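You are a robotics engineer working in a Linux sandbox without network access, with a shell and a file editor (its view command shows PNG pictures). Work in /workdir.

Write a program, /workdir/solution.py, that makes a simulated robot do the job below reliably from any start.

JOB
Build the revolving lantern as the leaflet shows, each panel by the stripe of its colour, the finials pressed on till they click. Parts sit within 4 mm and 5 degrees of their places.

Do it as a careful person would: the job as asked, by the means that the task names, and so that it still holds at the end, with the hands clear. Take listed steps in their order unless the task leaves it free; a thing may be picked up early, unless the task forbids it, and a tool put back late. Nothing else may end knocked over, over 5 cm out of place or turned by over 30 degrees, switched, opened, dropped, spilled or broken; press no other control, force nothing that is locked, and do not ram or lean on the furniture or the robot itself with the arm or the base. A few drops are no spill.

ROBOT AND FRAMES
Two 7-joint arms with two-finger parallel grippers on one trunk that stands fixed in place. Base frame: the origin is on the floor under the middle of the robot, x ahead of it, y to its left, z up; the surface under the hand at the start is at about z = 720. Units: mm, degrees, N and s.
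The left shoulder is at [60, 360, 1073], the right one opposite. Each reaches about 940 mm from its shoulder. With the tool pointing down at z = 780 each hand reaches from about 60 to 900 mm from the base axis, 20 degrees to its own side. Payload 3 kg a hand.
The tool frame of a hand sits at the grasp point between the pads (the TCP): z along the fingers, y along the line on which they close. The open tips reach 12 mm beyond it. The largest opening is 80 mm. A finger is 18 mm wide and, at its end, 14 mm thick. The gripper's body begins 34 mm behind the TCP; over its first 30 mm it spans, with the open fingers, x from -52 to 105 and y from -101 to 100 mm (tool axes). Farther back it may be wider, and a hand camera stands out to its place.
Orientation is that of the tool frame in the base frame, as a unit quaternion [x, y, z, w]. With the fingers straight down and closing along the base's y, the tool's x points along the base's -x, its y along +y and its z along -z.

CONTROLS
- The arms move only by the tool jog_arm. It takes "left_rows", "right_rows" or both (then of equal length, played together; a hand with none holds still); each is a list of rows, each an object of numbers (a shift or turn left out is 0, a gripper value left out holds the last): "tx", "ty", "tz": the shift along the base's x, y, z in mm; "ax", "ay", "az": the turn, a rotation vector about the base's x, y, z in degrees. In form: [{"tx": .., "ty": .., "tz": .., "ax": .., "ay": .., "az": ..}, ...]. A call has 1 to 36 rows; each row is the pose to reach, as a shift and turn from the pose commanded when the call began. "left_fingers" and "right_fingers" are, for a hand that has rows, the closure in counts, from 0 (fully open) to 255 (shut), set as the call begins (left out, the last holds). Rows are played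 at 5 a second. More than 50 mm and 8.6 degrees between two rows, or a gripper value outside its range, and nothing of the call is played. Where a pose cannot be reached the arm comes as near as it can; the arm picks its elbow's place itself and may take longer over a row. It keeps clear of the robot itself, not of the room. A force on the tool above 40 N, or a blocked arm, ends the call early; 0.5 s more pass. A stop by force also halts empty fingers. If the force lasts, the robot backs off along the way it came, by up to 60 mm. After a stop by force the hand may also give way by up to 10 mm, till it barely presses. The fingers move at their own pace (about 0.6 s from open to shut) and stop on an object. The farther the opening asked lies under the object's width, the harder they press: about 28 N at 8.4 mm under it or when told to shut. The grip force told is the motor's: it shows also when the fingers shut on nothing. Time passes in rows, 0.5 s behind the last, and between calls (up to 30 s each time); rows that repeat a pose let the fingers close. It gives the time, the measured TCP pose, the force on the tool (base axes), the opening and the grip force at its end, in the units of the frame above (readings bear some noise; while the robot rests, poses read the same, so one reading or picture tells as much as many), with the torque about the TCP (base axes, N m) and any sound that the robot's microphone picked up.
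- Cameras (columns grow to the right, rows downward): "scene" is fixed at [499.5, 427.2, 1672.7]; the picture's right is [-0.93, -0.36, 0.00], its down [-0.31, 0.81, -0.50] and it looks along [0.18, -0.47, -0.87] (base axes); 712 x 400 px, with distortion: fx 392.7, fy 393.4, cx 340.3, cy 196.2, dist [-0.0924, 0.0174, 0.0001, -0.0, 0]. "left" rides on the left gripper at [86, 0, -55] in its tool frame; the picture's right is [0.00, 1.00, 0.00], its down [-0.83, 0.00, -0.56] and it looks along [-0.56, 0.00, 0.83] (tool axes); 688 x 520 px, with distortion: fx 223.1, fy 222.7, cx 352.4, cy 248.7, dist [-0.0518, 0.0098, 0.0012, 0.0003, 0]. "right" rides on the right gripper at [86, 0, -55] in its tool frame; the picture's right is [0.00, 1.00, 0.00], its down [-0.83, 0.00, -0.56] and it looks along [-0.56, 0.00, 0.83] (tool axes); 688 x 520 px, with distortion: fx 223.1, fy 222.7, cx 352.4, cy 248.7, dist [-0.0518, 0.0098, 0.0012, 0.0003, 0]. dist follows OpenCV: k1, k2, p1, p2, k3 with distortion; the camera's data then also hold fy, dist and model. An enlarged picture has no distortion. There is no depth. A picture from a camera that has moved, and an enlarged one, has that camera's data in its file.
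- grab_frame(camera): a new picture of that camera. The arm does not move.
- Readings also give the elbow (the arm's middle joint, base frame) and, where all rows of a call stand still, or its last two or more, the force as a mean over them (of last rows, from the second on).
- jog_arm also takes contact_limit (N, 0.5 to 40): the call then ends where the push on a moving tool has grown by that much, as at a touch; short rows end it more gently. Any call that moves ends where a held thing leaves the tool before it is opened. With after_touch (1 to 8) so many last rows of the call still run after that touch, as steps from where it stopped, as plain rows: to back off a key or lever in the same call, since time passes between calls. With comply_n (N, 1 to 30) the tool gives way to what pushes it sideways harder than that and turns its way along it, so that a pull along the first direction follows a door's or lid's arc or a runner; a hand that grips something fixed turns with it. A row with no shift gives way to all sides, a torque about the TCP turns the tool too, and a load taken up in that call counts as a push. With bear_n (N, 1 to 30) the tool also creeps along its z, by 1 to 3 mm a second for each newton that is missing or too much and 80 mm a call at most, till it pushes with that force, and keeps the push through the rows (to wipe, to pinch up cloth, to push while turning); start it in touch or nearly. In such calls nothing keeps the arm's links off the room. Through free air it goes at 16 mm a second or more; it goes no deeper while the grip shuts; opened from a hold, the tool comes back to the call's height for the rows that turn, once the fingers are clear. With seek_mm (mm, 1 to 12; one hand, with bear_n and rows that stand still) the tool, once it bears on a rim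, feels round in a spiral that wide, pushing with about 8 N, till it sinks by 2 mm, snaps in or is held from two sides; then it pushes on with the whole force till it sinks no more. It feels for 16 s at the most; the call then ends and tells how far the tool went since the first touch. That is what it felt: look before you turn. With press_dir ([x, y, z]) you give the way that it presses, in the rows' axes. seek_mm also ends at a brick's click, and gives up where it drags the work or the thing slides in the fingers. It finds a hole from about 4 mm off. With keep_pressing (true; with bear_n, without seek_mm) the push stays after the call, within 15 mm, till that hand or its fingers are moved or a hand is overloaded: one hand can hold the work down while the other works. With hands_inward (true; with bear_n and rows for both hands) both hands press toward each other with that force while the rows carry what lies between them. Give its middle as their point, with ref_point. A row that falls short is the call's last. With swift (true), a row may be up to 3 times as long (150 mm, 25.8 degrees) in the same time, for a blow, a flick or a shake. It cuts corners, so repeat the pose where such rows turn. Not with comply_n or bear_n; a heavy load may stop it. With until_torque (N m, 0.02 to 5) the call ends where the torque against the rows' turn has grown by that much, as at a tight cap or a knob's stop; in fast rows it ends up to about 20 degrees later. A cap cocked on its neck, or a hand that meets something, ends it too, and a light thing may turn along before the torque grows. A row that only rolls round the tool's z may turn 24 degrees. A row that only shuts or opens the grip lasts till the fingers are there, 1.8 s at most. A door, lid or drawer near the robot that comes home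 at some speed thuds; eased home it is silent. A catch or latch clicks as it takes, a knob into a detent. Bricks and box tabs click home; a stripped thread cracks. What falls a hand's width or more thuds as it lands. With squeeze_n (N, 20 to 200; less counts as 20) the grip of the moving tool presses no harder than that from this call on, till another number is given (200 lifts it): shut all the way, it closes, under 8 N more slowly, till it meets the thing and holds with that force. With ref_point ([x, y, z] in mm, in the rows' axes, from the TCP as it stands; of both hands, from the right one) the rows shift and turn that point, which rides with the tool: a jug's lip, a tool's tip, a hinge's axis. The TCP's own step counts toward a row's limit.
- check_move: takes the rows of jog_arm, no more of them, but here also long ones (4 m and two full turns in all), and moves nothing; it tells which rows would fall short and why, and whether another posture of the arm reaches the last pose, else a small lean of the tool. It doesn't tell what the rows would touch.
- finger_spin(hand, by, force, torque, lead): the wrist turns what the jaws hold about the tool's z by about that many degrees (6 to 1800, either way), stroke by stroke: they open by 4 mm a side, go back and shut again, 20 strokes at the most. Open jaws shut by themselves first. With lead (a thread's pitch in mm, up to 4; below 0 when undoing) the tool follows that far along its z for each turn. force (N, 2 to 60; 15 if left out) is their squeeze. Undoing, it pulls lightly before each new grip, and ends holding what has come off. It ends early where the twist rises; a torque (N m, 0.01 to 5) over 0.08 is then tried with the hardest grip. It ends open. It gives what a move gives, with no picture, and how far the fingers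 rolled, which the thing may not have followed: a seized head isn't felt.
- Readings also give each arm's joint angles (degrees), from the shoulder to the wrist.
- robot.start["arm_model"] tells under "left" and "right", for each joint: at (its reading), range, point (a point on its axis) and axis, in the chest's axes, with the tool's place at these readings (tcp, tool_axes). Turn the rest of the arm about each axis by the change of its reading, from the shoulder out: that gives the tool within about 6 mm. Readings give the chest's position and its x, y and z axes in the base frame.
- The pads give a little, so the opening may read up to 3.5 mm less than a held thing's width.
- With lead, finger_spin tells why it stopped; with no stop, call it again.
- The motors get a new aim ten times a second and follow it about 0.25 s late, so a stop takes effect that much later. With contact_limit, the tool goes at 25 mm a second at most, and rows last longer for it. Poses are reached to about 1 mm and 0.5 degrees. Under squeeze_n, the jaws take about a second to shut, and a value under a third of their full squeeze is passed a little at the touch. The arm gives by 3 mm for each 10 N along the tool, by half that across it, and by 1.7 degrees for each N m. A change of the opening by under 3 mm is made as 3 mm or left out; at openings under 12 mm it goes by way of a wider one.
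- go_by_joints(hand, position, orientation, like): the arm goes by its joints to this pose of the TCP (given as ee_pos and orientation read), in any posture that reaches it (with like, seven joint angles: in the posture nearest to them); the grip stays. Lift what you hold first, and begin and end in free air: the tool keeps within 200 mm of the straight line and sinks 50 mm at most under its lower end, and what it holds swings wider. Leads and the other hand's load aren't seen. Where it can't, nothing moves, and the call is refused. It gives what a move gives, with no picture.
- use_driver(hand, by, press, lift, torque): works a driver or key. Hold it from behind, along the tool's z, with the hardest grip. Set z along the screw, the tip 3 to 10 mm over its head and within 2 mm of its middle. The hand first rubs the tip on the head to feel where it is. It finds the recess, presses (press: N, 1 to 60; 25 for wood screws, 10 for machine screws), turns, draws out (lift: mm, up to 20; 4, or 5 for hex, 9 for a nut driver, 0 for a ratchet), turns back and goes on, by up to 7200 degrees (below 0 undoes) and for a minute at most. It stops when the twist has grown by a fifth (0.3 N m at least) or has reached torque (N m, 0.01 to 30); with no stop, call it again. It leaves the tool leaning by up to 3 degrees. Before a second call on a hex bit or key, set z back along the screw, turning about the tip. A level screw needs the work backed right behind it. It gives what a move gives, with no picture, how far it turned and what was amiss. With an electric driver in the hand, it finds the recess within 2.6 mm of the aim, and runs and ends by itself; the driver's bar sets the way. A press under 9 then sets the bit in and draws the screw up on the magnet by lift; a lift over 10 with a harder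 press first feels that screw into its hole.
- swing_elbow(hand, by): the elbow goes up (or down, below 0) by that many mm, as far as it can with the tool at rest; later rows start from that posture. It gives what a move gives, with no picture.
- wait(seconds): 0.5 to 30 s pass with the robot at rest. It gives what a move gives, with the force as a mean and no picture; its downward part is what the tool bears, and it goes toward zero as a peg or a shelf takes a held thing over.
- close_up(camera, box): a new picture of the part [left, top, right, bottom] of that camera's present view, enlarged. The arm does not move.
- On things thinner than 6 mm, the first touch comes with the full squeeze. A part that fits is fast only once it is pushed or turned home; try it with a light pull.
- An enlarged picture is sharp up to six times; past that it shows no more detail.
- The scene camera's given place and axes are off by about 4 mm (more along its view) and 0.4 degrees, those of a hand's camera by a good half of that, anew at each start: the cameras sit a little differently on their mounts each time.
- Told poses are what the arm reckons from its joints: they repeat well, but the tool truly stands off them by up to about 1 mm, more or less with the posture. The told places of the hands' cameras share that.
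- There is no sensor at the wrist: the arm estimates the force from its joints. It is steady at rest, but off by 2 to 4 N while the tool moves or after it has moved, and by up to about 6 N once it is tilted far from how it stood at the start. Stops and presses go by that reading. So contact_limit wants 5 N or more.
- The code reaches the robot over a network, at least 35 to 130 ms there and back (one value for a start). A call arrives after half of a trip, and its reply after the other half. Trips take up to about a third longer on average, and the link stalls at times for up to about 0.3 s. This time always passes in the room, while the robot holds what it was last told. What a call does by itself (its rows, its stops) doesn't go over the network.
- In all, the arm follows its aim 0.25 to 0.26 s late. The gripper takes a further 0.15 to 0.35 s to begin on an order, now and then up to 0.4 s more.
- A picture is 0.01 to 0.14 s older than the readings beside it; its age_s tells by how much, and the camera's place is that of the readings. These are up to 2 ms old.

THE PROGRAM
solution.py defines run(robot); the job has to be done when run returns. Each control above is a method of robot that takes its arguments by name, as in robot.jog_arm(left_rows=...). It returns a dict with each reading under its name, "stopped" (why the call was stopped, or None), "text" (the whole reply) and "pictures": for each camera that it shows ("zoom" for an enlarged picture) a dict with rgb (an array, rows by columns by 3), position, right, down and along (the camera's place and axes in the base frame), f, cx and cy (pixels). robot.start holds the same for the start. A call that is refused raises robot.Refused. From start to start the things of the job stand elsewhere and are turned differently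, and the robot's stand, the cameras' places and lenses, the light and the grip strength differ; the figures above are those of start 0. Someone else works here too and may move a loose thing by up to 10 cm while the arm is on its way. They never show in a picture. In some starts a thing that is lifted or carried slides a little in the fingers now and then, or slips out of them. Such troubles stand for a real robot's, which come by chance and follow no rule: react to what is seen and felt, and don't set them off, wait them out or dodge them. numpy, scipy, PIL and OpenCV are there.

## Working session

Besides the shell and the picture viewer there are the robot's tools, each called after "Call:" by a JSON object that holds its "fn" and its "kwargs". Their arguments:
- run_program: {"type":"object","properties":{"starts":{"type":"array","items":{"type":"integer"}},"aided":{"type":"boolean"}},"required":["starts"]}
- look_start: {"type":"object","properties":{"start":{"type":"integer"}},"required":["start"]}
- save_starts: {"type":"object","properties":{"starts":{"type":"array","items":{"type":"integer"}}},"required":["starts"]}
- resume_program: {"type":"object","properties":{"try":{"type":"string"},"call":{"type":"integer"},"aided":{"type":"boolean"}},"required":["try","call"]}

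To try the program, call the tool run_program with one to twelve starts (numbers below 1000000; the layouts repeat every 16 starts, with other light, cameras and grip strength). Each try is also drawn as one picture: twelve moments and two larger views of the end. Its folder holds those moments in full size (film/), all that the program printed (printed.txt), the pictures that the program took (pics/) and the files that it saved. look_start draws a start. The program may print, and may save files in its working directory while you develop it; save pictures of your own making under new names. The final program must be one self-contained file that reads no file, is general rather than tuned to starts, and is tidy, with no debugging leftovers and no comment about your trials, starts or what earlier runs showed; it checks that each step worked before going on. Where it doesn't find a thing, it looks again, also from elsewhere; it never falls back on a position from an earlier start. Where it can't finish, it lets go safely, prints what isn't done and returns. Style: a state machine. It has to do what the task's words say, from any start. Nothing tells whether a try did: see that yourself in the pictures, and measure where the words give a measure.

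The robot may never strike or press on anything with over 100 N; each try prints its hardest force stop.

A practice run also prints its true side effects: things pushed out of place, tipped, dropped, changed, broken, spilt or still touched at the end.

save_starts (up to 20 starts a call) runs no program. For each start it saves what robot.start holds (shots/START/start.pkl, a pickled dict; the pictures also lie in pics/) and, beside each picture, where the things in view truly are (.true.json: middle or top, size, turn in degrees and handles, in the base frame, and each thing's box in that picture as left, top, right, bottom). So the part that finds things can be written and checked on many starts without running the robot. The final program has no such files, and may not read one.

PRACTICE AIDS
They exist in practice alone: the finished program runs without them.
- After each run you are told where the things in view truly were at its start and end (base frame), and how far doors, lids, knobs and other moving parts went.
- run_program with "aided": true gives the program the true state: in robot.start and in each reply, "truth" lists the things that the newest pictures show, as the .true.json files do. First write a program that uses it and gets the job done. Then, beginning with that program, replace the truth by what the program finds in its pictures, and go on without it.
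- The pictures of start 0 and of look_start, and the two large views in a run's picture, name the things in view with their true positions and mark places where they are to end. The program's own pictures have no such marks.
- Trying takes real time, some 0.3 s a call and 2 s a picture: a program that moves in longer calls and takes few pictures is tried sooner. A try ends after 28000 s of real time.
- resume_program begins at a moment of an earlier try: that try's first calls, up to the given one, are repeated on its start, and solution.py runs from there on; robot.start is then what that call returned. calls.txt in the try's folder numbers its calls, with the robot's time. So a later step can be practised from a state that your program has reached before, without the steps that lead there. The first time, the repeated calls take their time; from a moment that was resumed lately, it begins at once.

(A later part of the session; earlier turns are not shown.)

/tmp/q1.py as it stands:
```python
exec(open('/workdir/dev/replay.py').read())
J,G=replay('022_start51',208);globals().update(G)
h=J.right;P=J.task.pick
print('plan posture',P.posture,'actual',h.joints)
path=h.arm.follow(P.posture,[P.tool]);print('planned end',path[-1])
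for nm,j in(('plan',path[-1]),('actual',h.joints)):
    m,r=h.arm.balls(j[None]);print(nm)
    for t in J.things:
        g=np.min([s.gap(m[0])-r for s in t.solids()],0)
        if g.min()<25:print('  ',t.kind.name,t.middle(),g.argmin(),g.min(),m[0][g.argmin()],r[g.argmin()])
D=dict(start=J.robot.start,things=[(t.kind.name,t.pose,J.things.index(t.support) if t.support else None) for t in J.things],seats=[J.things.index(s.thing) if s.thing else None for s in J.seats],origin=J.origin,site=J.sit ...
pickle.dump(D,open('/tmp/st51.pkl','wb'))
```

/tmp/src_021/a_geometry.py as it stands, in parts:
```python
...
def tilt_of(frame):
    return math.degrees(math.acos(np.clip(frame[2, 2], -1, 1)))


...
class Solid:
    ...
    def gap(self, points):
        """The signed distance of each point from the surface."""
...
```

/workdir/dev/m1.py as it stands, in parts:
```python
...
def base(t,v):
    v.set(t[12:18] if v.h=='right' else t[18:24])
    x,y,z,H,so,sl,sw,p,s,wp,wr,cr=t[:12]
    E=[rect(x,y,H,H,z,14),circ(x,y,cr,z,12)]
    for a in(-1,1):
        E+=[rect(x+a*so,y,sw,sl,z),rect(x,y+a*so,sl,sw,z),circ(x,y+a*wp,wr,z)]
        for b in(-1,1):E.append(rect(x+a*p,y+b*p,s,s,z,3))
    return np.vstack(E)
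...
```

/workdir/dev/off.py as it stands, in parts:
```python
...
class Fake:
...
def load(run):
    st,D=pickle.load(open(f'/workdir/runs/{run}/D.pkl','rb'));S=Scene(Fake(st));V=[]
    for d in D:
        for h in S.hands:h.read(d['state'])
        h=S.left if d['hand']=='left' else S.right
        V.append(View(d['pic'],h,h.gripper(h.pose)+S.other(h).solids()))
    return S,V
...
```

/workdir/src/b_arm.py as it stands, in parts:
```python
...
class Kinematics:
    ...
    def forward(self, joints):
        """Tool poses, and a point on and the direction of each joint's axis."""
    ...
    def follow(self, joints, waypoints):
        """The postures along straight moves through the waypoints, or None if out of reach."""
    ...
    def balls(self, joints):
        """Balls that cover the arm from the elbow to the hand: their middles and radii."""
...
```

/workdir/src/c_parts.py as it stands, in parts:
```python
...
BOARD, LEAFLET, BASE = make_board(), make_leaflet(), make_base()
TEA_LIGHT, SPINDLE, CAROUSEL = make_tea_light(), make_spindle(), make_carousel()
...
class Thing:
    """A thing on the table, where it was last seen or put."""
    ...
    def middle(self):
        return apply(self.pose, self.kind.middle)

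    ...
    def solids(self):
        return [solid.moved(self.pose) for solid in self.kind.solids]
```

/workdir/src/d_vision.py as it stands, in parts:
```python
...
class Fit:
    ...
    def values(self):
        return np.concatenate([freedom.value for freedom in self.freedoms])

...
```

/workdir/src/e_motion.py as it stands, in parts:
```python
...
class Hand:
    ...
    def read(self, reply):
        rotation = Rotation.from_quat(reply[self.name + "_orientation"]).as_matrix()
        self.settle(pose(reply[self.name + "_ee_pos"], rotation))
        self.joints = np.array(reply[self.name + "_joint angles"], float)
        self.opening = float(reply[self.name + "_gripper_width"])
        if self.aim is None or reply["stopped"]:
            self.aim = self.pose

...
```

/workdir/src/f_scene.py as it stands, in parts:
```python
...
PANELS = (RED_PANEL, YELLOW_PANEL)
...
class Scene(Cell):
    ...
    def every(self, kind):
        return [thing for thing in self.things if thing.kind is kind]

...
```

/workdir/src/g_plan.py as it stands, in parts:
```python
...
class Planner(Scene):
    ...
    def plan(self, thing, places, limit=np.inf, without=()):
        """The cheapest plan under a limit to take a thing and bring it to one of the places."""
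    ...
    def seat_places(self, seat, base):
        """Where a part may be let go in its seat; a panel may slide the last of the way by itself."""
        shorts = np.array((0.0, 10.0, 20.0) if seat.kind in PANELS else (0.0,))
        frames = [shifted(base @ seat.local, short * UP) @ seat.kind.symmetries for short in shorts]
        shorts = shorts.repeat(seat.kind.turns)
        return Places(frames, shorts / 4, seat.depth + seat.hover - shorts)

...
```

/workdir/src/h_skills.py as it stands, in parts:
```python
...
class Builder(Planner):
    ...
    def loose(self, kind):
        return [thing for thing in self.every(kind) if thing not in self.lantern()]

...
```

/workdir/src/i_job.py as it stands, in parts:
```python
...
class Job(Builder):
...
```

View /workdir/runs/022_start51/film.png

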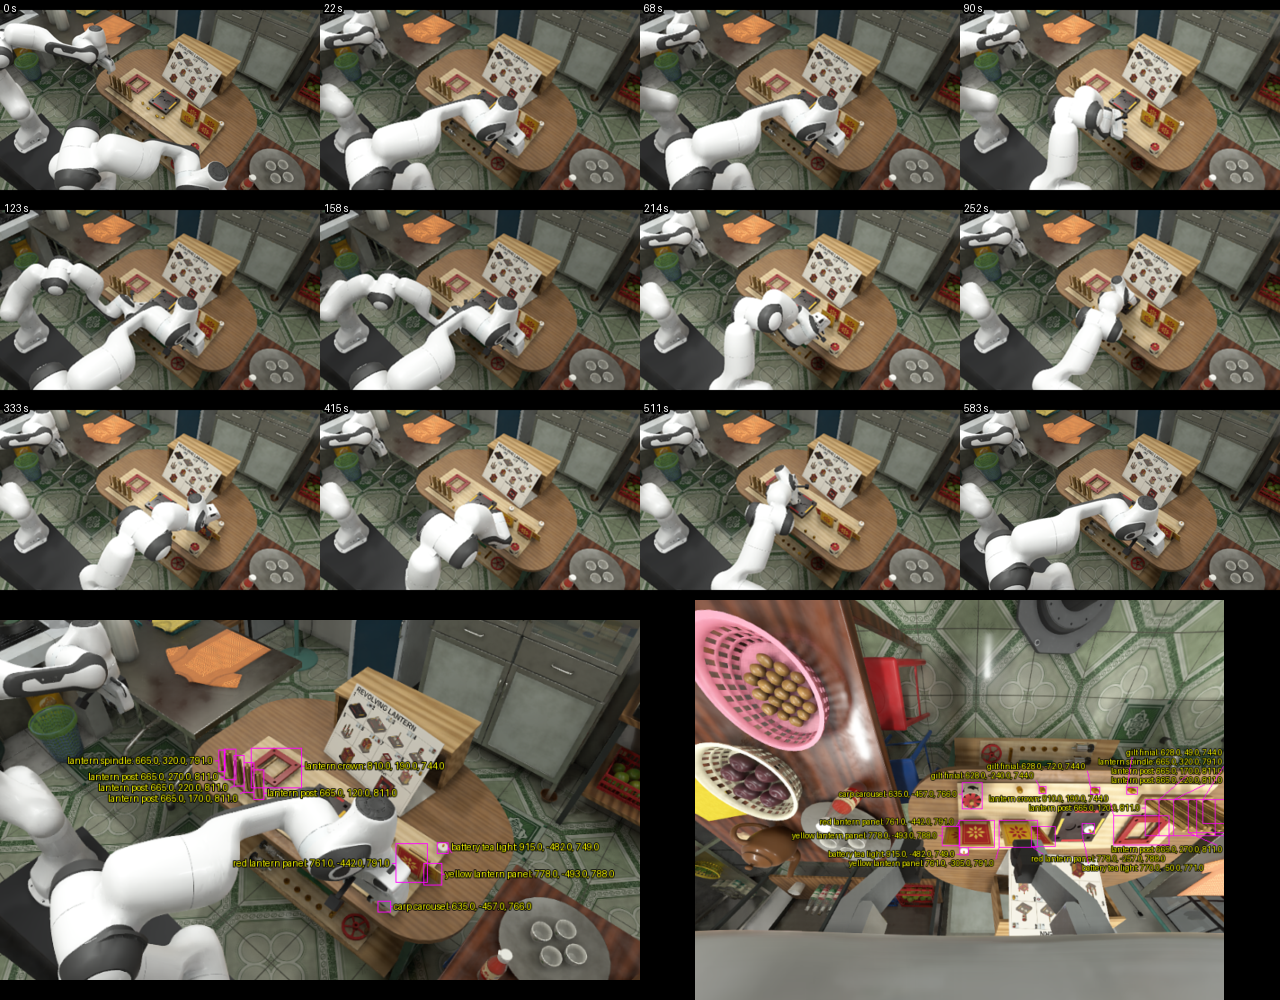

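```bash
cd /workdir; cat src/c_parts.py; cat /tmp/q1.txt
```

```text
# ----------------------------------------------------------------------------------------------
# The kinds of things. Each has its origin in the middle of its underside and z up its axis.
# ----------------------------------------------------------------------------------------------
TABLE_TOP = 720.0
BOARD_THICKNESS = 12.0
BASE_HEIGHT = 28.0
POST_OFFSET = 58.0         # from the lantern's axis to a post's, along either side
WELL_OFFSET = 31.0
WELL_DEPTH = 6.0
TENON_LENGTH = 20.0
BAR_LENGTH = 120.0         # of the grooved part of a post
PEG_LENGTH = 18.0
SPINDLE_DEPTH = 21.0       # how far the spindle's foot sinks into the base
CAROUSEL_LIFT = 44.0       # how high the carousel's rim hangs over the base
CROWN_THICKNESS = 8.0
LEAFLET_SLOPE = 65.0
ANY, DARK, WHITE, RED, YELLOW, GOLD, WOOD, PALE = range(8)
CORNERS = [(1, 1), (-1, 1), (-1, -1), (1, -1)]


def edgelets(points, tangents, first, second, outward, colour):
    """Rows that each describe a short piece of an edge.

    It shows where just one of the faces with the normals first and second is turned to the eye.
    The colour lies on the side that outward points away from."""
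    return np.hstack([np.broadcast_to(column, np.shape(points))
                      for column in (points, tangents, first, second, outward)]
                     + [np.full((len(points), 1), colour)])


def spaced(start, end, spacing):
    start, end = np.array(start, float), np.array(end, float)
    count = max(1, round(np.linalg.norm(end - start) / spacing))
    return start + np.outer((np.arange(count) + 0.5) / count, end - start)


def box_edges(solid, spacing, colour):
    rows = []
    for along in range(3):
        tangent, one, other = np.roll(solid.frame[:3, :3].T, -along, 0)
        half = np.roll(solid.half, -along)
        for a, b in CORNERS:
            middle = solid.frame[:3, 3] + a * half[1] * one + b * half[2] * other
            points = spaced(middle - half[0] * tangent, middle + half[0] * tangent, spacing)
            rows.append(edgelets(points, tangent, a * one, b * other, a * one + b * other, colour))
    return np.vstack(rows)


def lathe_edges(profile, spacing, colour, facets=48):
    """The edges of a turned body whose profile runs up its outside as (radius, height)."""
    radial, rows = circle(facets), []
    around = np.cross(UP, radial)
    profile = np.array(profile, float)
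    slopes = [unit(step) for step in np.diff(profile, axis=0)]
    normals = [radial * dh - UP * dr for dr, dh in slopes]
    before, after = (turn((0, 0, sign * 180 / facets)).T for sign in (-1, 1))
    for i, (dr, dh) in enumerate(slopes):
        if abs(dh) > 0.1:
            rows += [edgelets(radial * r + UP * h, radial * dr + UP * dh, normals[i] @ before,
                              normals[i] @ after, normals[i], colour)
                     for r, h in spaced(profile[i], profile[i + 1], spacing)]
        if i and slopes[i - 1][0] * dh > slopes[i - 1][1] * dr:
            r, h = profile[i]
            rim = edgelets(radial * r + UP * h, around, normals[i - 1], normals[i],
                           normals[i - 1] + normals[i], colour)
            rows.append(rim[::max(1, round(spacing * facets / (6.3 * r)))])
    return np.vstack(rows)


def ring_mark(middle, radius, spacing, colour, facing=UP):
    """The border of a round patch or hole in a level face."""
    radial = circle(max(8, round(6.3 * radius / spacing)))
    return edgelets(middle + radius * radial, np.cross(UP, radial), facing, 0.0, radial, colour)


def frame_mark(middle, across, along, spacing, colour, inside=True):
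    """The border of a rectangle with these half sides, seen from where their product points."""
    middle, across, along = (np.array(vector, float) for vector in (middle, across, along))
    facing = unit(np.cross(across, along))
    return np.vstack([edgelets(spaced(middle + out - side, middle + out + side, spacing),
                               unit(side), facing, 0.0, unit(out) * (1 if inside else -1), colour)
                      for out, side in ((across, along), (-across, along),
                                        (along, across), (-along, across))])


def spots(colour, xs, ys, zs):
    """Rows of a point and the colour that shows there."""
    return np.array([(x, y, z, colour) for x in xs for y in ys for z in zs], float)


def ring_spots(colour, radius, height, count=8):
    return np.c_[circle(count) * radius + UP * height, np.full(count, colour)]


class Grip:
    """A way to hold a thing: the tool's pose in the thing's frame, and what speaks against it."""

    def __init__(self, tool, width, penalty):
        self.tool, self.width, self.penalty = tool, width, penalty


def grips(width, holds, leans, rolls=(0,), penalty=0.0):
    """Grips that close along the thing's y; each hold is a point for the pads and its penalty."""
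    result = []
    for (point, extra), lean, roll, spin in itertools.product(holds, leans, rolls, (0, 180)):
        rotation = tool_rotation(0, lean, spin, roll)
        cost = penalty + extra + 0.05 * abs(lean) + 0.2 * abs(roll) + spin / 180
        if lean or not spin:
            result.append(Grip(pose(point - PAD_MIDDLE * rotation[:, 2], rotation), width, cost))
    return result


def tip_grips(width, height, leans):
    """Grips whose finger tips reach down to a height over the origin."""
    lowest = [turn((0, -lean, 0)) @ (-7 * np.sign(lean), 0, PAD_MIDDLE - FINGER_TIP) for lean in leans]
    return [grip for lean, tip in zip(leans, lowest) for grip in grips(width, [(UP * height - tip, 0)], [lean])]


class Kind:
    """What is known of a kind of thing.

    Turns tells how many turns about z leave it the same. It is sought where the colours of its
    inner spots show and those of its outer ones don't. Its rests are its poses on a level support:
    upright, and turned by each of the falls, the first of which lays it down."""

    def __init__(self, name, solids, edges=(), turns=1, inner=(), outer=(), falls=(), ways=()):
        self.name, self.solids, self.turns = name, solids, turns
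        self.is_round = turns > 4
        self.edges = np.vstack(edges) if edges else None
        self.inner = np.vstack(inner) if inner else None
        self.outer = np.vstack(outer) if outer else None
        self.grips = sorted(ways, key=lambda grip: grip.penalty)
        self.symmetries = np.array([flat_pose(0, 0, 0, 360 * i / turns) for i in range(turns)])
        self.skin = np.vstack([solid.skin(max(6.0, solid.reach / 10)) for solid in solids])
        self.middle = (self.skin.min(0) + self.skin.max(0)) / 2
        self.radius = float(np.linalg.norm(self.skin - self.middle, axis=1).max())
        self.top = UP * self.skin[:, 2].max()
        self.rests = [np.eye(4)] + [
            pose(np.r_[-(fall @ self.middle)[:2], -(self.skin @ fall[2]).min()], fall)
            for fall in map(turn, falls)]

    def twin(self, frame, like):
        """Of the poses in which it looks as at the frame, the one nearest to another."""
        relative = frame[:3, :3].T @ like[:3, :3]
        yaw = heading((relative[0, 0] + relative[1, 1], relative[1, 0] - relative[0, 1]))
        return frame @ flat_pose(0, 0, 0, yaw - (0 if self.is_round else wrapped(yaw, 360 / self.turns)))


def tilts(*angles, axis=(0, 1, 0)):
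    return np.outer(angles, axis)


def make_board():
    slab = box((-162, 162), (-421, 421), (0, BOARD_THICKNESS))
    return Kind("board", [slab], [frame_mark(UP * BOARD_THICKNESS, (162, 0, 0), (0, 421, 0), 20, PALE)],
                turns=2)


def make_leaflet():
    leaning = pose(rotation=turn((0, 90 - LEAFLET_SLOPE, 0)))
    sheet = box((0, 2), (-210, 210), (0, 297)).moved(leaning)
    backing = box((2, 40), (-210, 210), (0, 297)).moved(leaning)
    inner = spots(WHITE, [0], np.linspace(-200, 200, 9), (8, 40, 100))
    outer = np.vstack([spots(WHITE, [0], (-222, 222), (100, 150, 200)),
                       spots(WHITE, [-16], np.linspace(-200, 200, 9), [-6])])
    for rows in (inner, outer):
        rows[:, :3] = apply(leaning, rows[:, :3])
    return Kind("leaflet", [sheet, backing], [box_edges(sheet, 15, WHITE)], 1, [inner], [outer])


def make_base():
    top = BASE_HEIGHT
    block = box((-80, 80), (-80, 80), (0, top))
    edges = [box_edges(block, 8, ANY), ring_mark(UP * top, 6.3, 3, DARK)]
    inner, outer = [], []
    for side in (-1, 1):
        edges += [frame_mark((71 * side, 0, top), (5, 0, 0), (0, 40, 0), 4, RED),
                  frame_mark((0, 71 * side, top), (40, 0, 0), (0, 5, 0), 4, YELLOW)]
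        along = np.linspace(-34, 34, 5)
        inner += [spots(RED, [71 * side], along, [top]), spots(YELLOW, along, [71 * side], [top])]
        outer += [spots(RED, [50 * side], along, [top]), spots(YELLOW, along, [50 * side], [top])]
    edges += [frame_mark((POST_OFFSET * x, POST_OFFSET * y, top), (6.4, 0, 0), (0, 6.4, 0), 4, DARK)
              for x, y in CORNERS]
    ways = tip_grips(2 * WELL_OFFSET - 30, top - WELL_DEPTH, (-20, -10, 0, 10, 20))
    return Kind("base", [block], edges, 2, inner, outer, (), ways)


def make_tea_light():
    edges = [lathe_edges([(0, 0), (17.5, 0), (17.5, 17.4), (0, 17.4)], 4, WHITE),
             ring_mark(UP * 17.4, 17.5, 2.5, WHITE),
             lathe_edges([(2.4, 18), (3.5, 22), (3.6, 26), (2.7, 30.5), (1.4, 33), (0, 34)], 3, YELLOW)]
    holds = [((x, 0, h), abs(x) / 3 + abs(h - 16) / 3) for x in (0, -5, 5) for h in (16, 19)]
    ways = grips(35, holds, (-10, 0, 10, 15, 20, 25, 30, 35, 40), (0, -10, 10))
    ways += grips(35, [((x, 0, 12), 4) for x in (0, -4)], (45, 55, 65))
    ways += grips(35, [((-4, 0, 9), 4)], (90, 115, 140))
    return Kind("tea light", [cylinder(17.5, (0, 17.4)), cylinder(3, (17.4, 33))], edges, 36,
                [ring_spots(WHITE, 12, 14)], [ring_spots(WHITE, 27, 14)],
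                tilts(90, 137), ways)


def make_spindle():
    edges = [lathe_edges([(0, 0), (5.2, 0), (6, 1), (6, 46), (3.8, 46), (3.8, 112), (0.7, 118),
                          (0, 118)], 3, WOOD)]
    heights = (34, 42, 58, 74, 90, 106)
    ways = grips(7.6, [((0, 0, 94), 0), ((-6.5, 0, 94), 6)], range(0, 71, 10))
    ways += grips(7.6, [((-6.5, 0, height), 8) for height in (62, 106)], (50, 70, 90, 110, 130))
    ways += grips(12, [((-6, 0, height), 8) for height in (36, 10)], (50, 70, 90, 110, 130))
    return Kind("spindle", [cylinder(6, (0, 46)), cylinder(3.8, (46, 113)), cylinder(1, (113, 118))],
                edges, 24, [spots(WOOD, [0], [0], heights)],
                [ring_spots(WOOD, 9, height, 4) for height in heights[2:]],
                tilts(90, 78, 102, 62, 118), ways)


def make_carousel():
    edges = [lathe_edges([(0, 0), (28.5, 0), (28.5, 54), (0, 54)], 4, ANY),
             ring_mark(UP * 54, 28.5, 4, ANY), ring_mark(UP * 67.5, 5.9, 2, WOOD),
             lathe_edges([(6.3, 58), (6.3, 67)], 2, WOOD)]
    holds = [((x, 0, h), abs(x) / 2 + (h - 66) / 2) for x in (0, -4, 4) for h in (66.5, 68, 69.5)]
    return Kind("carousel", [cylinder(28.5, (0, 54.5)), cylinder(6.3, (54.5, 68))], edges, 36,
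                [ring_spots(RED, 18, 54)], [ring_spots(RED, 40, 54)], tilts(90, 152),
                grips(12.8, holds, range(-10, 81, 10)) + grips(57, [((-6, 0, 40), 10)], (60, 90, 120, 150)))


def make_post():
    top = TENON_LENGTH + BAR_LENGTH
    bars = [box((2.5 * x, 9.5 * x), (2.5 * y, 9.5 * y), (TENON_LENGTH, top)) for x, y in CORNERS]
    tenon = box((-6, 6), (-6, 6), (0, TENON_LENGTH))
    core = box((-5, 5), (-5, 5), (TENON_LENGTH, top))
    end = top + PEG_LENGTH
    edges = [box_edges(bar, 5, WOOD) for bar in bars] + [
        box_edges(tenon, 3, WOOD), lathe_edges([(4.1, top), (4.1, end - 3), (2.45, end), (0, end)], 3, WOOD)]
    heights = (40, 80, 120, 136)
    ways = grips(19, [((0, 0, 127), 0), ((-4, 0, 127), 4)], range(0, 71, 10))
    ways += grips(19, [((-4, 0, height), 8) for height in (132, 115, 80, 45, 27)], (45, 65, 90, 115, 135))
    ways += grips(12, [((-3, 0, 9), 12)], (65, 90, 115, 135)) + grips(8.2, [((-3, 0, 150), 12)], (45, 65, 90, 115))
    return Kind("post", bars + [tenon, core, cylinder(4.1, (top, end))], edges, 4,
                [spots(WOOD, (-5, 5), (-5, 5), heights)],
                [ring_spots(WOOD, 22, height, 6) for height in heights[1:]],
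                tilts(90, 81, 99, 70, 110, 55, 125), ways)


def make_panel(name, colour):
    sheet = box((-52, 52), (-1.5, 1.5), (0, 118))
    edges = [box_edges(sheet, 5, WOOD)]
    edges += [frame_mark((0, 1.5 * side, 59), (-42.5 * side, 0, 0), (0, 0, 50), 8, colour)
              for side in (-1, 1)]
    inner = [spots(colour, (-31, 31), [0], (30, 44, 76, 92)), spots(colour, (-16, 0, 16), [0], [100])]
    outer = [spots(colour, (-60, 60), [0], (44, 76, 100)), spots(colour, (-30, 0, 30), [0], [128]),
             spots(colour, (-30, 0, 30), (-14, 14), [104])]
    holds = [((x, 0, h), abs(x) / 15 + (h - 109) / 2) for x in (0, -20, 20, 38) for h in (109, 113)]
    return Kind(name, [sheet], edges, 2, inner, outer, tilts(90, 78, 62, 45, 28, 14, axis=(1, 0, 0)),
                grips(3, holds, (0, 5, 10, 20, 30, 40)))


def make_crown():
    top = CROWN_THICKNESS
    beams = [box((-73, 73), (47, 73), (0, top)).moved(flat_pose(0, 0, 0, 90 * i)) for i in range(4)]
    edges = [box_edges(box((-73, 73), (-73, 73), (0, top)), 6, RED),
             frame_mark(UP * top, (47, 0, 0), (0, 47, 0), 6, RED, inside=False)]
    edges += [ring_mark((POST_OFFSET * x, POST_OFFSET * y, top), 5.8, 4, ANY) for x, y in CORNERS]
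    along = (-40, 0, 40)
    inner = [spots(RED, along, (-60, 60), [top]), spots(RED, (-60, 60), along, [top]),
             spots(RED, (-68, 68), (-68, 68), [top])]
    outer = [spots(RED, along, (-84, 84), [top]), spots(RED, (-84, 84), along, [top]),
             spots(RED, (-34, 34), (-34, 0, 34), [top])]
    holds = [((0, y, h), (h - 7) / 2) for y in (-60, 60) for h in (7, 11.3)]
    return Kind("crown", beams, edges, 4, inner, outer, tilts(8, 18, 32, 50),
                grips(26, holds, range(0, 41, 10)))


def make_finial():
    profile = [(0, 0), (7.5, 0), (8.1, 0.6), (8.3, 11.3), (8.7, 14.5), (8, 17), (7.1, 19), (5.8, 21),
               (3.5, 23), (1.2, 24.5), (0, 24.7)]
    holds = [((x, 0, h), abs(x) / 4 + (h - 15) / 2) for x in (0, -4.5, 4.5) for h in (15, 18)]
    ways = grips(18, holds, range(0, 91, 5))
    for skew, width in ((0, 18), (-25, 21), (25, 21), (90, 25)):
        across = pose((0, 0, 13), turn((0, -90, 0)) @ turn((0, 0, skew)))
        ways += [Grip(across @ grip.tool, width, grip.penalty)
                 for grip in grips(width, [(4 * UP, 4 + min(abs(skew), 2))], (-25, -12, 0, 12, 25))]
    return Kind("finial", [cylinder(8.1, (0, 17)), cylinder(5, (17, 22)), cylinder(1, (22, 25))],
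                [lathe_edges(profile, 1.5, GOLD)], 36, [spots(YELLOW, (-3, 3), (-3, 3), (6, 14))],
                [ring_spots(YELLOW, 19, 10)], tilts(87), ways)


BOARD, LEAFLET, BASE = make_board(), make_leaflet(), make_base()
TEA_LIGHT, SPINDLE, CAROUSEL = make_tea_light(), make_spindle(), make_carousel()
POST, CROWN, FINIAL = make_post(), make_crown(), make_finial()
RED_PANEL, YELLOW_PANEL = make_panel("red panel", RED), make_panel("yellow panel", YELLOW)
RAILS = Kind("rails", [box((-40, 40), (2 * side, 11 * side), (0, 19)) for side in (-1, 1)])
BATTENS = Kind("battens", [box((-81, 81), (28 * side, 42 * side), (0, 8)) for side in (-1, 1)])
RACK = Kind("rack", [box((-15.5, 15.5), (-25, 25), (0, 20))])
STRIPES = [box((64, 78), (-42, 42), (26, BASE_HEIGHT)).moved(flat_pose(0, 0, 0, 90 * i)) for i in range(4)]
TABLE = box((300, 1500), (-1200, 1200), (TABLE_TOP - 200, TABLE_TOP))


class Thing:
    """A thing on the table, where it was last seen or put."""

    def __init__(self, kind, frame):
        self.kind, self.pose = kind, frame
        self.views = []                # good pictures of it where it is now
        self.support = None            # the thing that it leans on
        self.is_aside = False          # whether a hand has put it where it is
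        self.sunk = 0.0                # how far it has to be lifted to come free
        self.in_doubt = False          # whether it may be somewhere else

    def middle(self):
        return apply(self.pose, self.kind.middle)

    def skin(self):
        return apply(self.pose, self.kind.skin)

    def solids(self):
        return [solid.moved(self.pose) for solid in self.kind.solids]
```

```bash
cd /workdir; for i in $(seq 1 55); do if pgrep -f q1.py >/dev/null; then sleep 10; else break; fi; done; cat /tmp/q1.txt | tail -30; cat dev/p1.py; ls shots | wc -l
```

```text
# plan the whole job on true layouts
exec(open('/workdir/dev/off.py').read())
Bs={0:(760,-80),1:(810,-130),2:(760,20),3:(810,-80),4:(760,-180),5:(810,-180),6:(810,-130),7:(760,-80),8:(810,-30),9:(810,-130),10:(760,-180),11:(760,-80),12:(760,-180),13:(810,-80),14:(810,-180),15:(810,-80)}
NAMES={'post':POST,'light':TEA_LIGHT,'carousel':CAROUSEL,'spindle':SPINDLE,'crown':CROWN,'finial':FINIAL}
def true_job(s):
    st=pickle.load(open(f'/workdir/shots/{s}/start.pkl','rb'));J=Job(Fake(st));B=np.array([*Bs[s],732.])
    J.base=Thing(BASE,pose(B));J.board=Thing(BOARD,pose(B+(-41,0,-12)));J.things=[J.base,J.board,Thing(LEAFLET,pose(B+(140,15,-12)))]
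    rng=np.random.default_rng(s)
    for t in truth(s):
        n=t['name'].split();k=NAMES.get(n[-1]);c=np.array(t['centre'],float)
        if k in(TEA_LIGHT,CAROUSEL,FINIAL):
            d=np.array([-1,0,0.]) if c[0]-B[0]<-195 and (c[1]-B[1]>-425) else np.array([0,-1,0.])
            if k is FINIAL:d=turn((0,0,rng.uniform(0,360)))@d;c[2]=740.3 if t['tilt'] else 744.5
            R=turn(t['tilt']*np.cross(UP,d));th=Thing(k,pose(c-R@k.middle,R));regauged(th);J.things.append(th)
    while len(J.every(FINIAL))<4:
        y=max((-90,-30,30,90),key=lambda y:min(abs(f.middle()[1]-B[1]-y) for f in J.every(FINIAL)))
        J.things.append(Thing(FINIAL,pose(B+(-125,y,0))@turn4(rng.uniform(0,360))@FINIAL.rests[1]))
    for y in(200,250,300,350,400):J.things+=[Thing(POST if y<400 else SPINDLE,pose(B+(-145,y,0))),Thing(RACK,pose(B+(-145,y,0)))]
    J.things+=[Thing(CROWN,pose(B+(0,270,8))),Thing(BATTENS,pose(B+(0,270,0)))]
    for k,x,y in((YELLOW_PANEL,-43,-225),(RED_PANEL,22,-225),(RED_PANEL,-43,-362),(YELLOW_PANEL,22,-362)):
        f=flat_pose(*B+(x,y,0),90);J.things+=[Thing(k,f@pose(rotation=turn((rng.choice([-2,2]),0,0)))),Thing(RAILS,f)]
    return J,B
def turn4(a):return flat_pose(0,0,0,a)
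def desc(J,p,B):
    sl=lambda st:min(p.hand.arm.slack(st.tool),p.hand.arm.slack(st.above))
    return '%s %s c%.0f(%.0f %.0f) sl%.0f/%.0f'%(p.thing.kind.name[:5],p.hand.name[0],p.cost,p.pick.cost,p.place.cost,sl(p.pick),sl(p.place))
if __name__=='__main__':
  for s in map(int,sys.argv[1:]):
    J,B=true_job(s);t0=time.time();J.origin=J.base.pose;out=[]
    J.note=lambda *a,**k:out.append('drag%.0f:%.1f'%(k['drag'],k['worst'])) if a[0]=='site' else None
    J.site=J.best_site();out.append('%.0fs'%(time.time()-t0))
    try:
      while True:
        t1=time.time();st=J.choose()
        if st==J.unblock:st=st()
        if st==J.push_back:break
        p=J.task;th=p.thing;th.pose=p.place.frame;th.support=p.support
        if J.seat:J.seat.thing=th
        elif th.kind is FINIAL and tilt_of(th.pose)<30:tl=tilt_of(th.pose);th.pose=flat_pose(*th.pose[:2,3],732);out.append('[%d %d t%.0f]'%(*(th.pose[:2,3]-B[:2]),tl))
        if len(out)>25 or time.time()-t0>240:raise Trouble('loop')
        J.left_alone.discard(th)
        if th.kind is FINIAL and J.seat and (p.cost>9 or tilt_of(p.pick.frame)>30) or p.cost>9 and th.kind is not FINIAL or not J.seat and th.kind is not FINIAL or tilt_of(th.pose)>60 or time.time()-t1>15:out.append(desc(J,p,B)+' %.0fs;'%(time.time()-t1))
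    except Trouble as e:out.append('FAIL '+str(e))
    print(s,*out,'total %.0fs'%(time.time()-t0),flush=True)
16
```

```bash
cd /workdir; for i in $(seq 1 50); do if pgrep -f "python.*q1.py" | grep -v $$ >/dev/null && [ ! -s /tmp/q1.txt ]; then sleep 10; else break; fi; done; cat /tmp/q1.txt | tail -30; ps aux | grep q1 | head; cat dev/off.py; cat dev/state.py; cat dev/resume.py
```

```text
agent    10147  0.0  0.0   4320  2684 ?        S    22:21   0:00 grep q1
import os;os.environ['OMP_NUM_THREADS']=os.environ['OPENBLAS_NUM_THREADS']='1'
import pickle,json,glob,sys,time
exec(compile(''.join(open(f).read() for f in sorted(glob.glob('/workdir/src/*.py'))),'all','exec'))
np.set_printoptions(suppress=True,precision=1,linewidth=200)
def truth(s):
    T={}
    for f in glob.glob(f'/workdir/shots/{s%16}/pics/*.true.json'):
        for t in json.load(open(f))['things']: T[(t['name'],tuple(t['centre']))]=t
    return list(T.values())
class Fake:
    class Refused(Exception): pass
    def __init__(s,start): s.start=start
def load(run):
    st,D=pickle.load(open(f'/workdir/runs/{run}/D.pkl','rb'));S=Scene(Fake(st));V=[]
    for d in D:
        for h in S.hands:h.read(d['state'])
        h=S.left if d['hand']=='left' else S.right
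        V.append(View(d['pic'],h,h.gripper(h.pose)+S.other(h).solids()))
    return S,V
def overlay(view,things,solids,crop=None,size=None):
    im=view.rgb.copy();k=1;o=np.zeros(2)
    if crop is not None:
        px=view.project(crop.skin())[0];c=(px.min(0)+px.max(0))/2;half=max((px.max(0)-px.min(0)).max()*.65,20);k=size/2/half;o=c-half
        im=cv2.warpAffine(im,np.array([[k,0,-o[0]*k],[0,k,-o[1]*k]]),(size,size),flags=cv2.INTER_CUBIC)
    for t in things:
        if t.kind.edges is None:continue
        tr=Trace(view,t,solids,1.0)
        if not tr.count:continue
        off,cl=tr.match(1.0);g=cl*np.exp(-.5*off**2/(.35**2+tr.grain**2))
        for p,q in zip((view.project(tr.points)[0]-o)*k,g): cv2.circle(im,(int(p[0]*16),int(p[1]*16)),18,(0,255,0) if q>.4 else (0,80,255),-1,cv2.LINE_AA,4)
    return im
def sheet(ims,out,cols):
    h=max(i.shape[0] for i in ims);w=max(i.shape[1] for i in ims);W=np.zeros((h*((len(ims)+cols-1)//cols),w*cols,3),np.uint8)
    for k,i in enumerate(ims): W[k//cols*h:k//cols*h+i.shape[0],k%cols*w:k%cols*w+i.shape[1]]=i
    cv2.imwrite(out,W[...,::-1])
# python dev/state.py RUN CALL : saves the job's state after that call to /workdir/state.pkl
exec(open('/workdir/dev/replay.py').read())
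run,n=sys.argv[1],int(sys.argv[2])
job,G=replay(run,n)
T=job.things
st=dict(start=job.robot.start,things=[(t.kind.name,t.pose,T.index(t.support) if t.support else None) for t in T],
 seats=[T.index(s.thing) if s.thing else None for s in job.seats],origin=job.origin,site=job.site,
 hands=[(h.mount_error,h.board_colour,h.aim) for h in job.hands],n=n,last=job.robot.rec[job.robot.i-1][2])
st['last']['pictures']={}
pickle.dump(st,open('/workdir/state.pkl','wb'));print('saved',run,n,[t.kind.name for t in job.lantern()])

_Job=Job
def Job(robot):
    st=_pk.load(open('/workdir/state.pkl','rb'));_pk.dump(st,open('state.pkl','wb'));now=robot.start;robot.start=st['start'];robot.n=st['n']
    job=_Job(robot);K={k.name:k for k in list(globals().values()) if isinstance(k,Kind)}
    job.things=T=[Thing(K[n],p) for n,p,_ in st['things']]
    for t,(_,_,s) in zip(T,st['things']):t.support=None if s is None else T[s]
    for seat,i in zip(job.seats,st['seats']):seat.thing=None if i is None else T[i]
    job.base,job.board=job.every(BASE)[0],job.every(BOARD)[0];job.origin,job.site=st['origin'],st['site']
    for h,(m,c,a) in zip(job.hands,st['hands']):h.read(now if h.name+'_ee_pos' in now else st['last']);h.mount_error,h.board_colour,h.aim=m,c,a
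    job.first=job.choose
    return job
```

```bash
cd /workdir; cat > /tmp/q2.py <<'E'
exec(open('/workdir/dev/off.py').read())
D=pickle.load(open('/tmp/st51.pkl','rb'))
def job_of(D):
    job=Job(Fake(D['start']));K={k.name:k for k in list(globals().values()) if isinstance(k,Kind)}
    job.things=T=[Thing(K[n],p) for n,p,_ in D['things']]
    for t,(_,_,s) in zip(T,D['things']):t.support=None if s is None else T[s]
    for seat,i in zip(job.seats,D['seats']):seat.thing=None if i is None else T[i]
    job.base,job.board=job.every(BASE)[0],job.every(BOARD)[0];job.origin,job.site=D['origin'],D['site']
    job.note=lambda *a,**k:None
    return job
J=job_of(D)
if __name__=='__main__':
  for t in J.things:
    if t.kind in PANELS or t.kind is TEA_LIGHT:print(t.kind.name,t.middle(),tilt_of(t.pose),t.support is not None)
  R=pickle.load(open('/workdir/runs/022_start51/replies.pkl','rb'))
  print(type(R),len(R))
  for k in (205,206,207,208):
    r=R[k-1] if isinstance(R,list) else R[k]
    print(k,r[0],{a:(b if not isinstance(b,list) else (len(b),b[-1])) for a,b in r[1].items()});print(r[2]['text'][:700]); 
  h=J.right
  for k in (206,207,208):
    r=R[k-1][2]
    if 'right_joint angles' not in r:continue
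    j=np.array(r['right_joint angles']);m,rad=h.arm.balls(j[None]);print(k,j,h.arm.forward(j)[0][0][:3,3],r['right_ee_pos'],h.arm.forward(j)[1][0,3:6])
    for t in J.things:
        g=np.min([s.gap(m[0])-rad for s in t.solids()],0)
        if g.min()<30:print('  ',t.kind.name,t.middle(),np.round(g[g<30],0),np.flatnonzero(g<30),m[0][g.argmin()])
E
python /tmp/q2.py
```

```text
tea light [771.2 -51.7 771.2] 0.7647131083070635 False
red panel [ 761.6 -443.3  788.2] 5.144661288265 False
yellow panel [ 779.3 -494.5  787.8] 19.164434050409408 True
red panel [ 779.9 -257.3  785.7] 18.626806549616386 True
yellow panel [ 762.5 -306.   788.3] 4.924281584337164 False
tea light [ 916.2 -483.1  748. ] 0.15730200218433937 False
<class 'dict'> 23Traceback (most recent call last):
  File "/tmp/q2.py", line 18, in <module>
    r=R[k-1] if isinstance(R,list) else R[k]
                                        ~^^^
KeyError: 205
```

```bash
cd /workdir; cat dev/replay.py dev/calls.py; python dev/calls.py 022_start51 205 208 500
```

```text
import os;os.environ['OMP_NUM_THREADS']=os.environ['OPENBLAS_NUM_THREADS']='1'
import pickle,glob,sys,time,json,cv2,numpy as np
np.set_printoptions(suppress=True,precision=1,linewidth=200)
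class Stop(BaseException):pass
def records(run):
    f=open(f'/workdir/runs/{run}/replies.pkl','rb');out=[]
    try:
        while True:out.append(pickle.load(f))
    except EOFError:return out
class Replay:
    class Refused(Exception):pass
    def __init__(s,run,until):
        s.run=run;r=records(run);s.start=r[0];s.rec=r[1:];s.i=0;s.n=0;s.until=until;s.t=0;s.files=sorted(glob.glob(f'/workdir/runs/{run}/pics/*_zoom.png'),key=lambda f:int(f.split('/')[-1].split('_')[0]))
        k=sum(x[0]=='close_up' and not isinstance(x[2],str) for x in s.rec);s.files=s.files[len(s.files)-k:]
    def __getattr__(s,name):
        def f(**k):
            if s.n>=s.until or s.i>=len(s.rec):raise Stop()
            nm,kk,reply=s.rec[s.i];s.i+=1
            if nm!=name:print('diverged at',s.n,nm,name);raise Stop()
            if isinstance(reply,str):raise s.Refused(reply)
            s.n+=1
            if name=='close_up':reply['pictures']['zoom']['rgb']=cv2.imread(s.files.pop(0))[...,::-1].copy()
            return reply
        return f
def replay(run,until,note=None,fresh=False):
    """gives (job, namespace) as they were after call `until`"""
    src=open(f'/workdir/runs/{run}/solution.py').read();src=src[:src.index('import pickle as _pk')]
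    if fresh:src=''.join(open(f).read() for f in sorted(glob.glob('/workdir/src/*.py')))
    G={};exec(compile(src,'sol','exec'),G);G['print']=lambda *a:None
    if note:G['Scene'].note=note
    full=open(f'/workdir/runs/{run}/solution.py').read()
    if '\nKINDS=' in full:exec(full[full.index('\nKINDS='):],G)
    sp=f'/workdir/runs/{run}/state.pkl'
    if os.path.exists(sp):
        G['_pk']=pickle;exec(open('/workdir/dev/resume.py').read().replace('/workdir/state.pkl',sp).replace("_pk.dump(st,open('state.pkl','wb'))","pass"),G)
    job=G['Job'](Replay(run,until))
    try:job.run()
    except Stop:pass
    return job,G
# python dev/calls.py RUN A B : the calls from A to B
exec(open('/workdir/dev/replay.py').read())
r=[x for x in records(sys.argv[1])[1:] if not isinstance(x[2],str)]
for i in range(int(sys.argv[2]),min(len(r),int(sys.argv[3]))+1):
    nm,k,rep=r[i-1]
    if nm in('close_up','check_move'):continue
    h='left' if 'left_rows' in k or k.get('hand')=='left' else 'right';rows=k.get(h+'_rows',[{}])
    print(i,nm[:3],h,len(rows),np.array(list(rows[-1].values())),{a[-7:]:b for a,b in k.items() if 'rows' not in a} or '',np.array(rep[h+'_ee_pos']),'F',np.array(rep[h+'_ft_force']),'w',rep[h+'_gripper_width'],(rep['stopped'] or '')[:60].replace('stopped in ',''),rep.get('heard') or '')
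    if len(sys.argv)>4:print('     ',rep['text'][:int(sys.argv[4])].replace('\n',' | '))
206 jog right 5 [ 36.4 101.1 -90.4  -1.7  -4.7 -14. ] {'fingers': 92} [ 910.9 -480.1  792.6] F [1.7 0.2 0.9] w 51.3  
      time_s: 573.1 | left_ee_pos: [420.3, 469.6, 1119.9] | left_orientation: [0.001, 1.0, 0.0, 0.001] | left_ft_force: [-1.3, 0.0, 1.6] | left_ft_torque: [-0.01, 0.09, 0.14] | left_gripper_width: 33.5 | left_gripper_force: 0.1 | left_joint angles: [4.0, -34.3, -18.0, 142.8, -10.6, 70.4, -7.5] | left_elbow: [-51.1, 392.9, 1378.1] | right_ee_pos: [910.9, -480.1, 792.6] | right_orientation: [0.959, -0.187, 0.21, 0.045] | right_ft_force: [1.7, 0.2, 0.9] | right_ft_torque: [0.14, 0.12, 0.08] | right_gripper_width: 51.3 | right_gripp
208 jog right 7 [ -0.6  -0.6 -39.6   0.3  -0.1  -0. ] {'t_limit': 8.0} [ 912.3 -481.8  759.5] F [-1.1  2.   0.6] w 51.3  
      time_s: 575.7 | left_ee_pos: [419.8, 469.8, 1120.0] | left_orientation: [0.001, 1.0, 0.0, 0.001] | left_ft_force: [-1.1, -0.4, 1.7] | left_ft_torque: [0.05, 0.12, 0.11] | left_gripper_width: 33.5 | left_gripper_force: 0.1 | left_joint angles: [4.0, -34.3, -18.0, 142.8, -10.7, 70.4, -7.5] | left_elbow: [-51.1, 392.9, 1378.1] | right_ee_pos: [912.3, -481.8, 759.5] | right_orientation: [0.958, -0.187, 0.214, 0.043] | right_ft_force: [-1.1, 2.0, 0.6] | right_ft_torque: [-0.14, -0.09, 0.06] | right_gripper_width: 51.3 | right_g
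```

```bash
cd /workdir; cat > /tmp/q3.py <<'E'
exec(open('/tmp/q2.py').read().split("if __name__")[0])
def records(run):
    f=open(f'/workdir/runs/{run}/replies.pkl','rb');out=[]
    try:
        while True:out.append(pickle.load(f))
    except EOFError:return out
R=[x for x in records('022_start51')[1:] if not isinstance(x[2],str)]
h=J.right
for k in (206,208):
    r=R[k-1][2];print(r['text'][-600:])
    j=np.array(r['right_joint angles']);m,rad=h.arm.balls(j[None]);print(k,j,h.arm.forward(j)[0][0][:3,3],r['right_ee_pos'],h.arm.forward(j)[1][0,3:6])
    for t in J.things:
        g=np.min([s.gap(m[0])-rad for s in t.solids()],0)
        if g.min()<40:print('  ',t.kind.name,t.middle(),np.round(g[g<40],0),np.flatnonzero(g<40),m[0][g.argmin()])
print(m[0],rad)
light=J.loose(TEA_LIGHT)[0];seat=[s for s in J.seats if not s.thing][0]
t0=time.time();P=J.plan(light,J.seat_places(seat,J.base.pose));print(time.time()-t0,P and (P.cost,P.pick.posture,P.pick.tool))
if P:
  j=h.arm.follow(P.pick.posture,[P.pick.tool])[-1];print(j);m,rad=h.arm.balls(j[None])
  for t in J.things:
        g=np.min([s.gap(m[0])-rad for s in t.solids()],0)
        if g.min()<40:print('  ',t.kind.name,t.middle(),np.round(g[g<40],0),np.flatnonzero(g<40),m[0][g.argmin()])
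E
python /tmp/q3.py
```

```text
ce: 0.1
left_joint angles: [4.0, -34.3, -18.0, 142.8, -10.6, 70.4, -7.5]
left_elbow: [-51.1, 392.9, 1378.1]
right_ee_pos: [910.9, -480.1, 792.6]
right_orientation: [0.959, -0.187, 0.21, 0.045]
right_ft_force: [1.7, 0.2, 0.9]
right_ft_torque: [0.14, 0.12, 0.08]
right_gripper_width: 51.3
right_gripper_force: 0.1
right_joint angles: [-17.1, 76.3, 20.1, 46.2, -37.7, 38.3, -148.4]
right_elbow: [379.0, -428.1, 1073.2]
right joints allow a turn about the tool's z of: [290.0, -60.0]
chest position: [-0.2, 0.1, 1073.2]
chest axes: [[1.0, 0.0001, 0.0001], [-0.0001, 1.0, -0.0001], [-0.0001, 0.0001, 1.0]]
206 [ -17.1   76.3   20.1   46.2  -37.7   38.3 -148.4] [ 910.4 -480.4  792. ] [910.9, -480.1, 792.6] [[ 379.2 -428.6 1072.7]
 [ 750.2 -463.6  949. ]
 [ 750.2 -463.6  949. ]]
 142.8, -10.7, 70.4, -7.5]
left_elbow: [-51.1, 392.9, 1378.1]
right_ee_pos: [912.3, -481.8, 759.5]
right_orientation: [0.958, -0.187, 0.214, 0.043]
right_ft_force: [-1.1, 2.0, 0.6]
right_ft_torque: [-0.14, -0.09, 0.06]
right_gripper_width: 51.3
right_gripper_force: 0.1
right_joint angles: [-15.4, 83.4, 19.7, 37.7, -36.6, 38.4, -150.3]
right_elbow: [379.1, -419.0, 1032.0]
right joints allow a turn about the tool's z of: [290.0, -60.0]
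the right forearm leant on something, up to 16 N
chest position: [-0.5, 0.2, 1073.2]
chest axes: [[1.0, 0.0, 0.0004], [0.0, 1.0, -0.0002], [-0.0004, 0.0002, 1.0]]
208 [ -15.4   83.4   19.7   37.7  -36.6   38.4 -150.3] [ 912.4 -481.7  759.5] [912.3, -481.8, 759.5] [[ 378.5 -418.9 1032.3]
 [ 750.6 -462.1  914.5]
 [ 750.6 -462.1  914.5]]
   red panel [ 761.6 -443.3  788.2] [30. 18. 14. 20. 28.] [ 7  8  9 10 11] [ 749.9 -454.3  912.8]
   yellow panel [ 779.3 -494.5  787.8] [32. 21. 17. 23. 30. 36.] [ 7  8  9 10 11 12] [ 749.9 -454.3  912.8]
[[ 811.6 -439.6  992.1]
 [ 821.4 -443.7  969.4]
 [ 831.2 -447.8  946.8]
 [ 841.  -451.9  924.2]
 [ 850.8 -456.   901.6]
 [ 830.5 -440.   945.1]
 [ 803.9 -447.4  934.9]
 [ 777.2 -454.7  924.7]
 [ 750.6 -462.1  914.5]
 [ 749.9 -454.3  912.8]
 [ 752.4 -482.9  919.1]
 [ 755.  -511.4  925.3]
 [ 757.5 -539.9  931.6]
 [ 714.6 -548.3  957.8]
 [ 681.9 -540.8  974. ]
 [ 649.2 -533.3  990.2]
 [ 616.5 -525.8 1006.4]
 [ 587.6 -495.8 1014.4]
 [ 540.3 -455.5 1029.9]
 [ 496.4 -454.1 1054. ]
 [ 437.5 -436.5 1043.1]
 [ 378.5 -418.9 1032.3]] [47. 47. 47. 47. 47. 50. 50. 50. 50. 52. 52. 52. 52. 42. 42. 42. 42. 58. 58. 75. 75. 75.]
7.592564582824707 (np.float64(15.441506922702832), array([ -15.1,   73.9,   13.3,   49.8,  -22.3,   33.2, -165.8]), array([[   0.9,   -0.2,    0.4,  910. ],
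       [  -0.2,   -1. ,   -0.1, -481.8],
       [   0.4,    0. ,   -0.9,  753.2],
       [   0. ,    0. ,    0. ,    1. ]]))
[ -14.    81.3   13.    41.9  -21.9   33.4 -166.9]
   red panel [ 761.6 -443.3  788.2] [21.  9.  6.  9. 15. 32.] [ 7  8  9 10 11 12] [ 744.6 -458.3  904.1]
   yellow panel [ 779.3 -494.5  787.8] [23. 13. 10. 13. 16. 19.] [ 7  8  9 10 11 12] [ 744.6 -458.3  904.1]
```

```bash
cd /workdir; cat > /tmp/q4.py <<'E'
import pickle,glob,re
for f in sorted(glob.glob('runs/0*/replies.pkl')):
    h=open(f,'rb');n=-1
    try:
        while True:
            x=pickle.load(h)
            if n<0:n=0;continue
            if isinstance(x[2],str):continue
            n+=1
            m=re.findall(r'.*(?:leant|brush|touch[e ]|struck|bump).*',x[2].get('text',''))
            m=[a for a in m if 'force on the tool' not in a]
            if m:print(f.split('/')[1],n,m[0][:150])
    except Exception as e:pass
E
python /tmp/q4.py | head -40; ls runs | sed 's/_start.*//' | uniq -c | tr '\n' ' '; df -h /workdir | tail -1
```

```text
022_start51 208 the right forearm leant on something, up to 16 N
022_start51 209 the right forearm leant on something, up to 16 N
      1 002       1 003       1 004       1 005       1 006       1 007       1 008       3 009       1 010       1 011       4 012       3 013       1 014       1 015       1 016       6 017       6 018      12 019       1 020      12 021      12 022 /dev/vda        252G  8.3G   73G  11% /
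```

Call:
{"fn": "save_starts", "kwargs": {"starts": [200,201,202,203,204,205,206,207,208,209,210,211,212,213,214,215,216,217,218,219]}}

```text
shots/200: start.pkl, pics/000_scene.true.json, pics/000_right.true.json, pics/000_left.true.json
shots/201: start.pkl, pics/000_scene.true.json, pics/000_right.true.json, pics/000_left.true.json
shots/202: start.pkl, pics/000_scene.true.json, pics/000_right.true.json, pics/000_left.true.json
shots/203: start.pkl, pics/000_scene.true.json, pics/000_right.true.json, pics/000_left.true.json
shots/204: start.pkl, pics/000_scene.true.json, pics/000_right.true.json, pics/000_left.true.json
shots/205: start.pkl, pics/000_scene.true.json, pics/000_right.true.json, pics/000_left.true.json
shots/206: start.pkl, pics/000_scene.true.json, pics/000_right.true.json, pics/000_left.true.json
shots/207: start.pkl, pics/000_scene.true.json, pics/000_right.true.json, pics/000_left.true.json
shots/208: start.pkl, pics/000_scene.true.json, pics/000_right.true.json, pics/000_left.true.json
shots/209: start.pkl, pics/000_scene.true.json, pics/000_right.true.json, pics/000_left.true.json
shots/210: start.pkl, pics/000_scene.true.json, pics/000_right.true.json, pics/000_left.true.json
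shots/211: start.pkl, pics/000_scene.true.json, pics/000_right.true.json, pics/000_left.true.json
shots/212: start.pkl, pics/000_scene.true.json, pics/000_right.true.json, pics/000_left.true.json
shots/213: start.pkl, pics/000_scene.true.json, pics/000_right.true.json, pics/000_left.true.json
shots/214: start.pkl, pics/000_scene.true.json, pics/000_right.true.json, pics/000_left.true.json
shots/215: start.pkl, pics/000_scene.true.json, pics/000_right.true.json, pics/000_left.true.json
shots/216: start.pkl, pics/000_scene.true.json, pics/000_right.true.json, pics/000_left.true.json
shots/217: start.pkl, pics/000_scene.true.json, pics/000_right.true.json, pics/000_left.true.json
shots/218: start.pkl, pics/000_scene.true.json, pics/000_right.true.json, pics/000_left.true.json
shots/219: start.pkl, pics/000_scene.true.json, pics/000_right.true.json, pics/000_left.true.json
```

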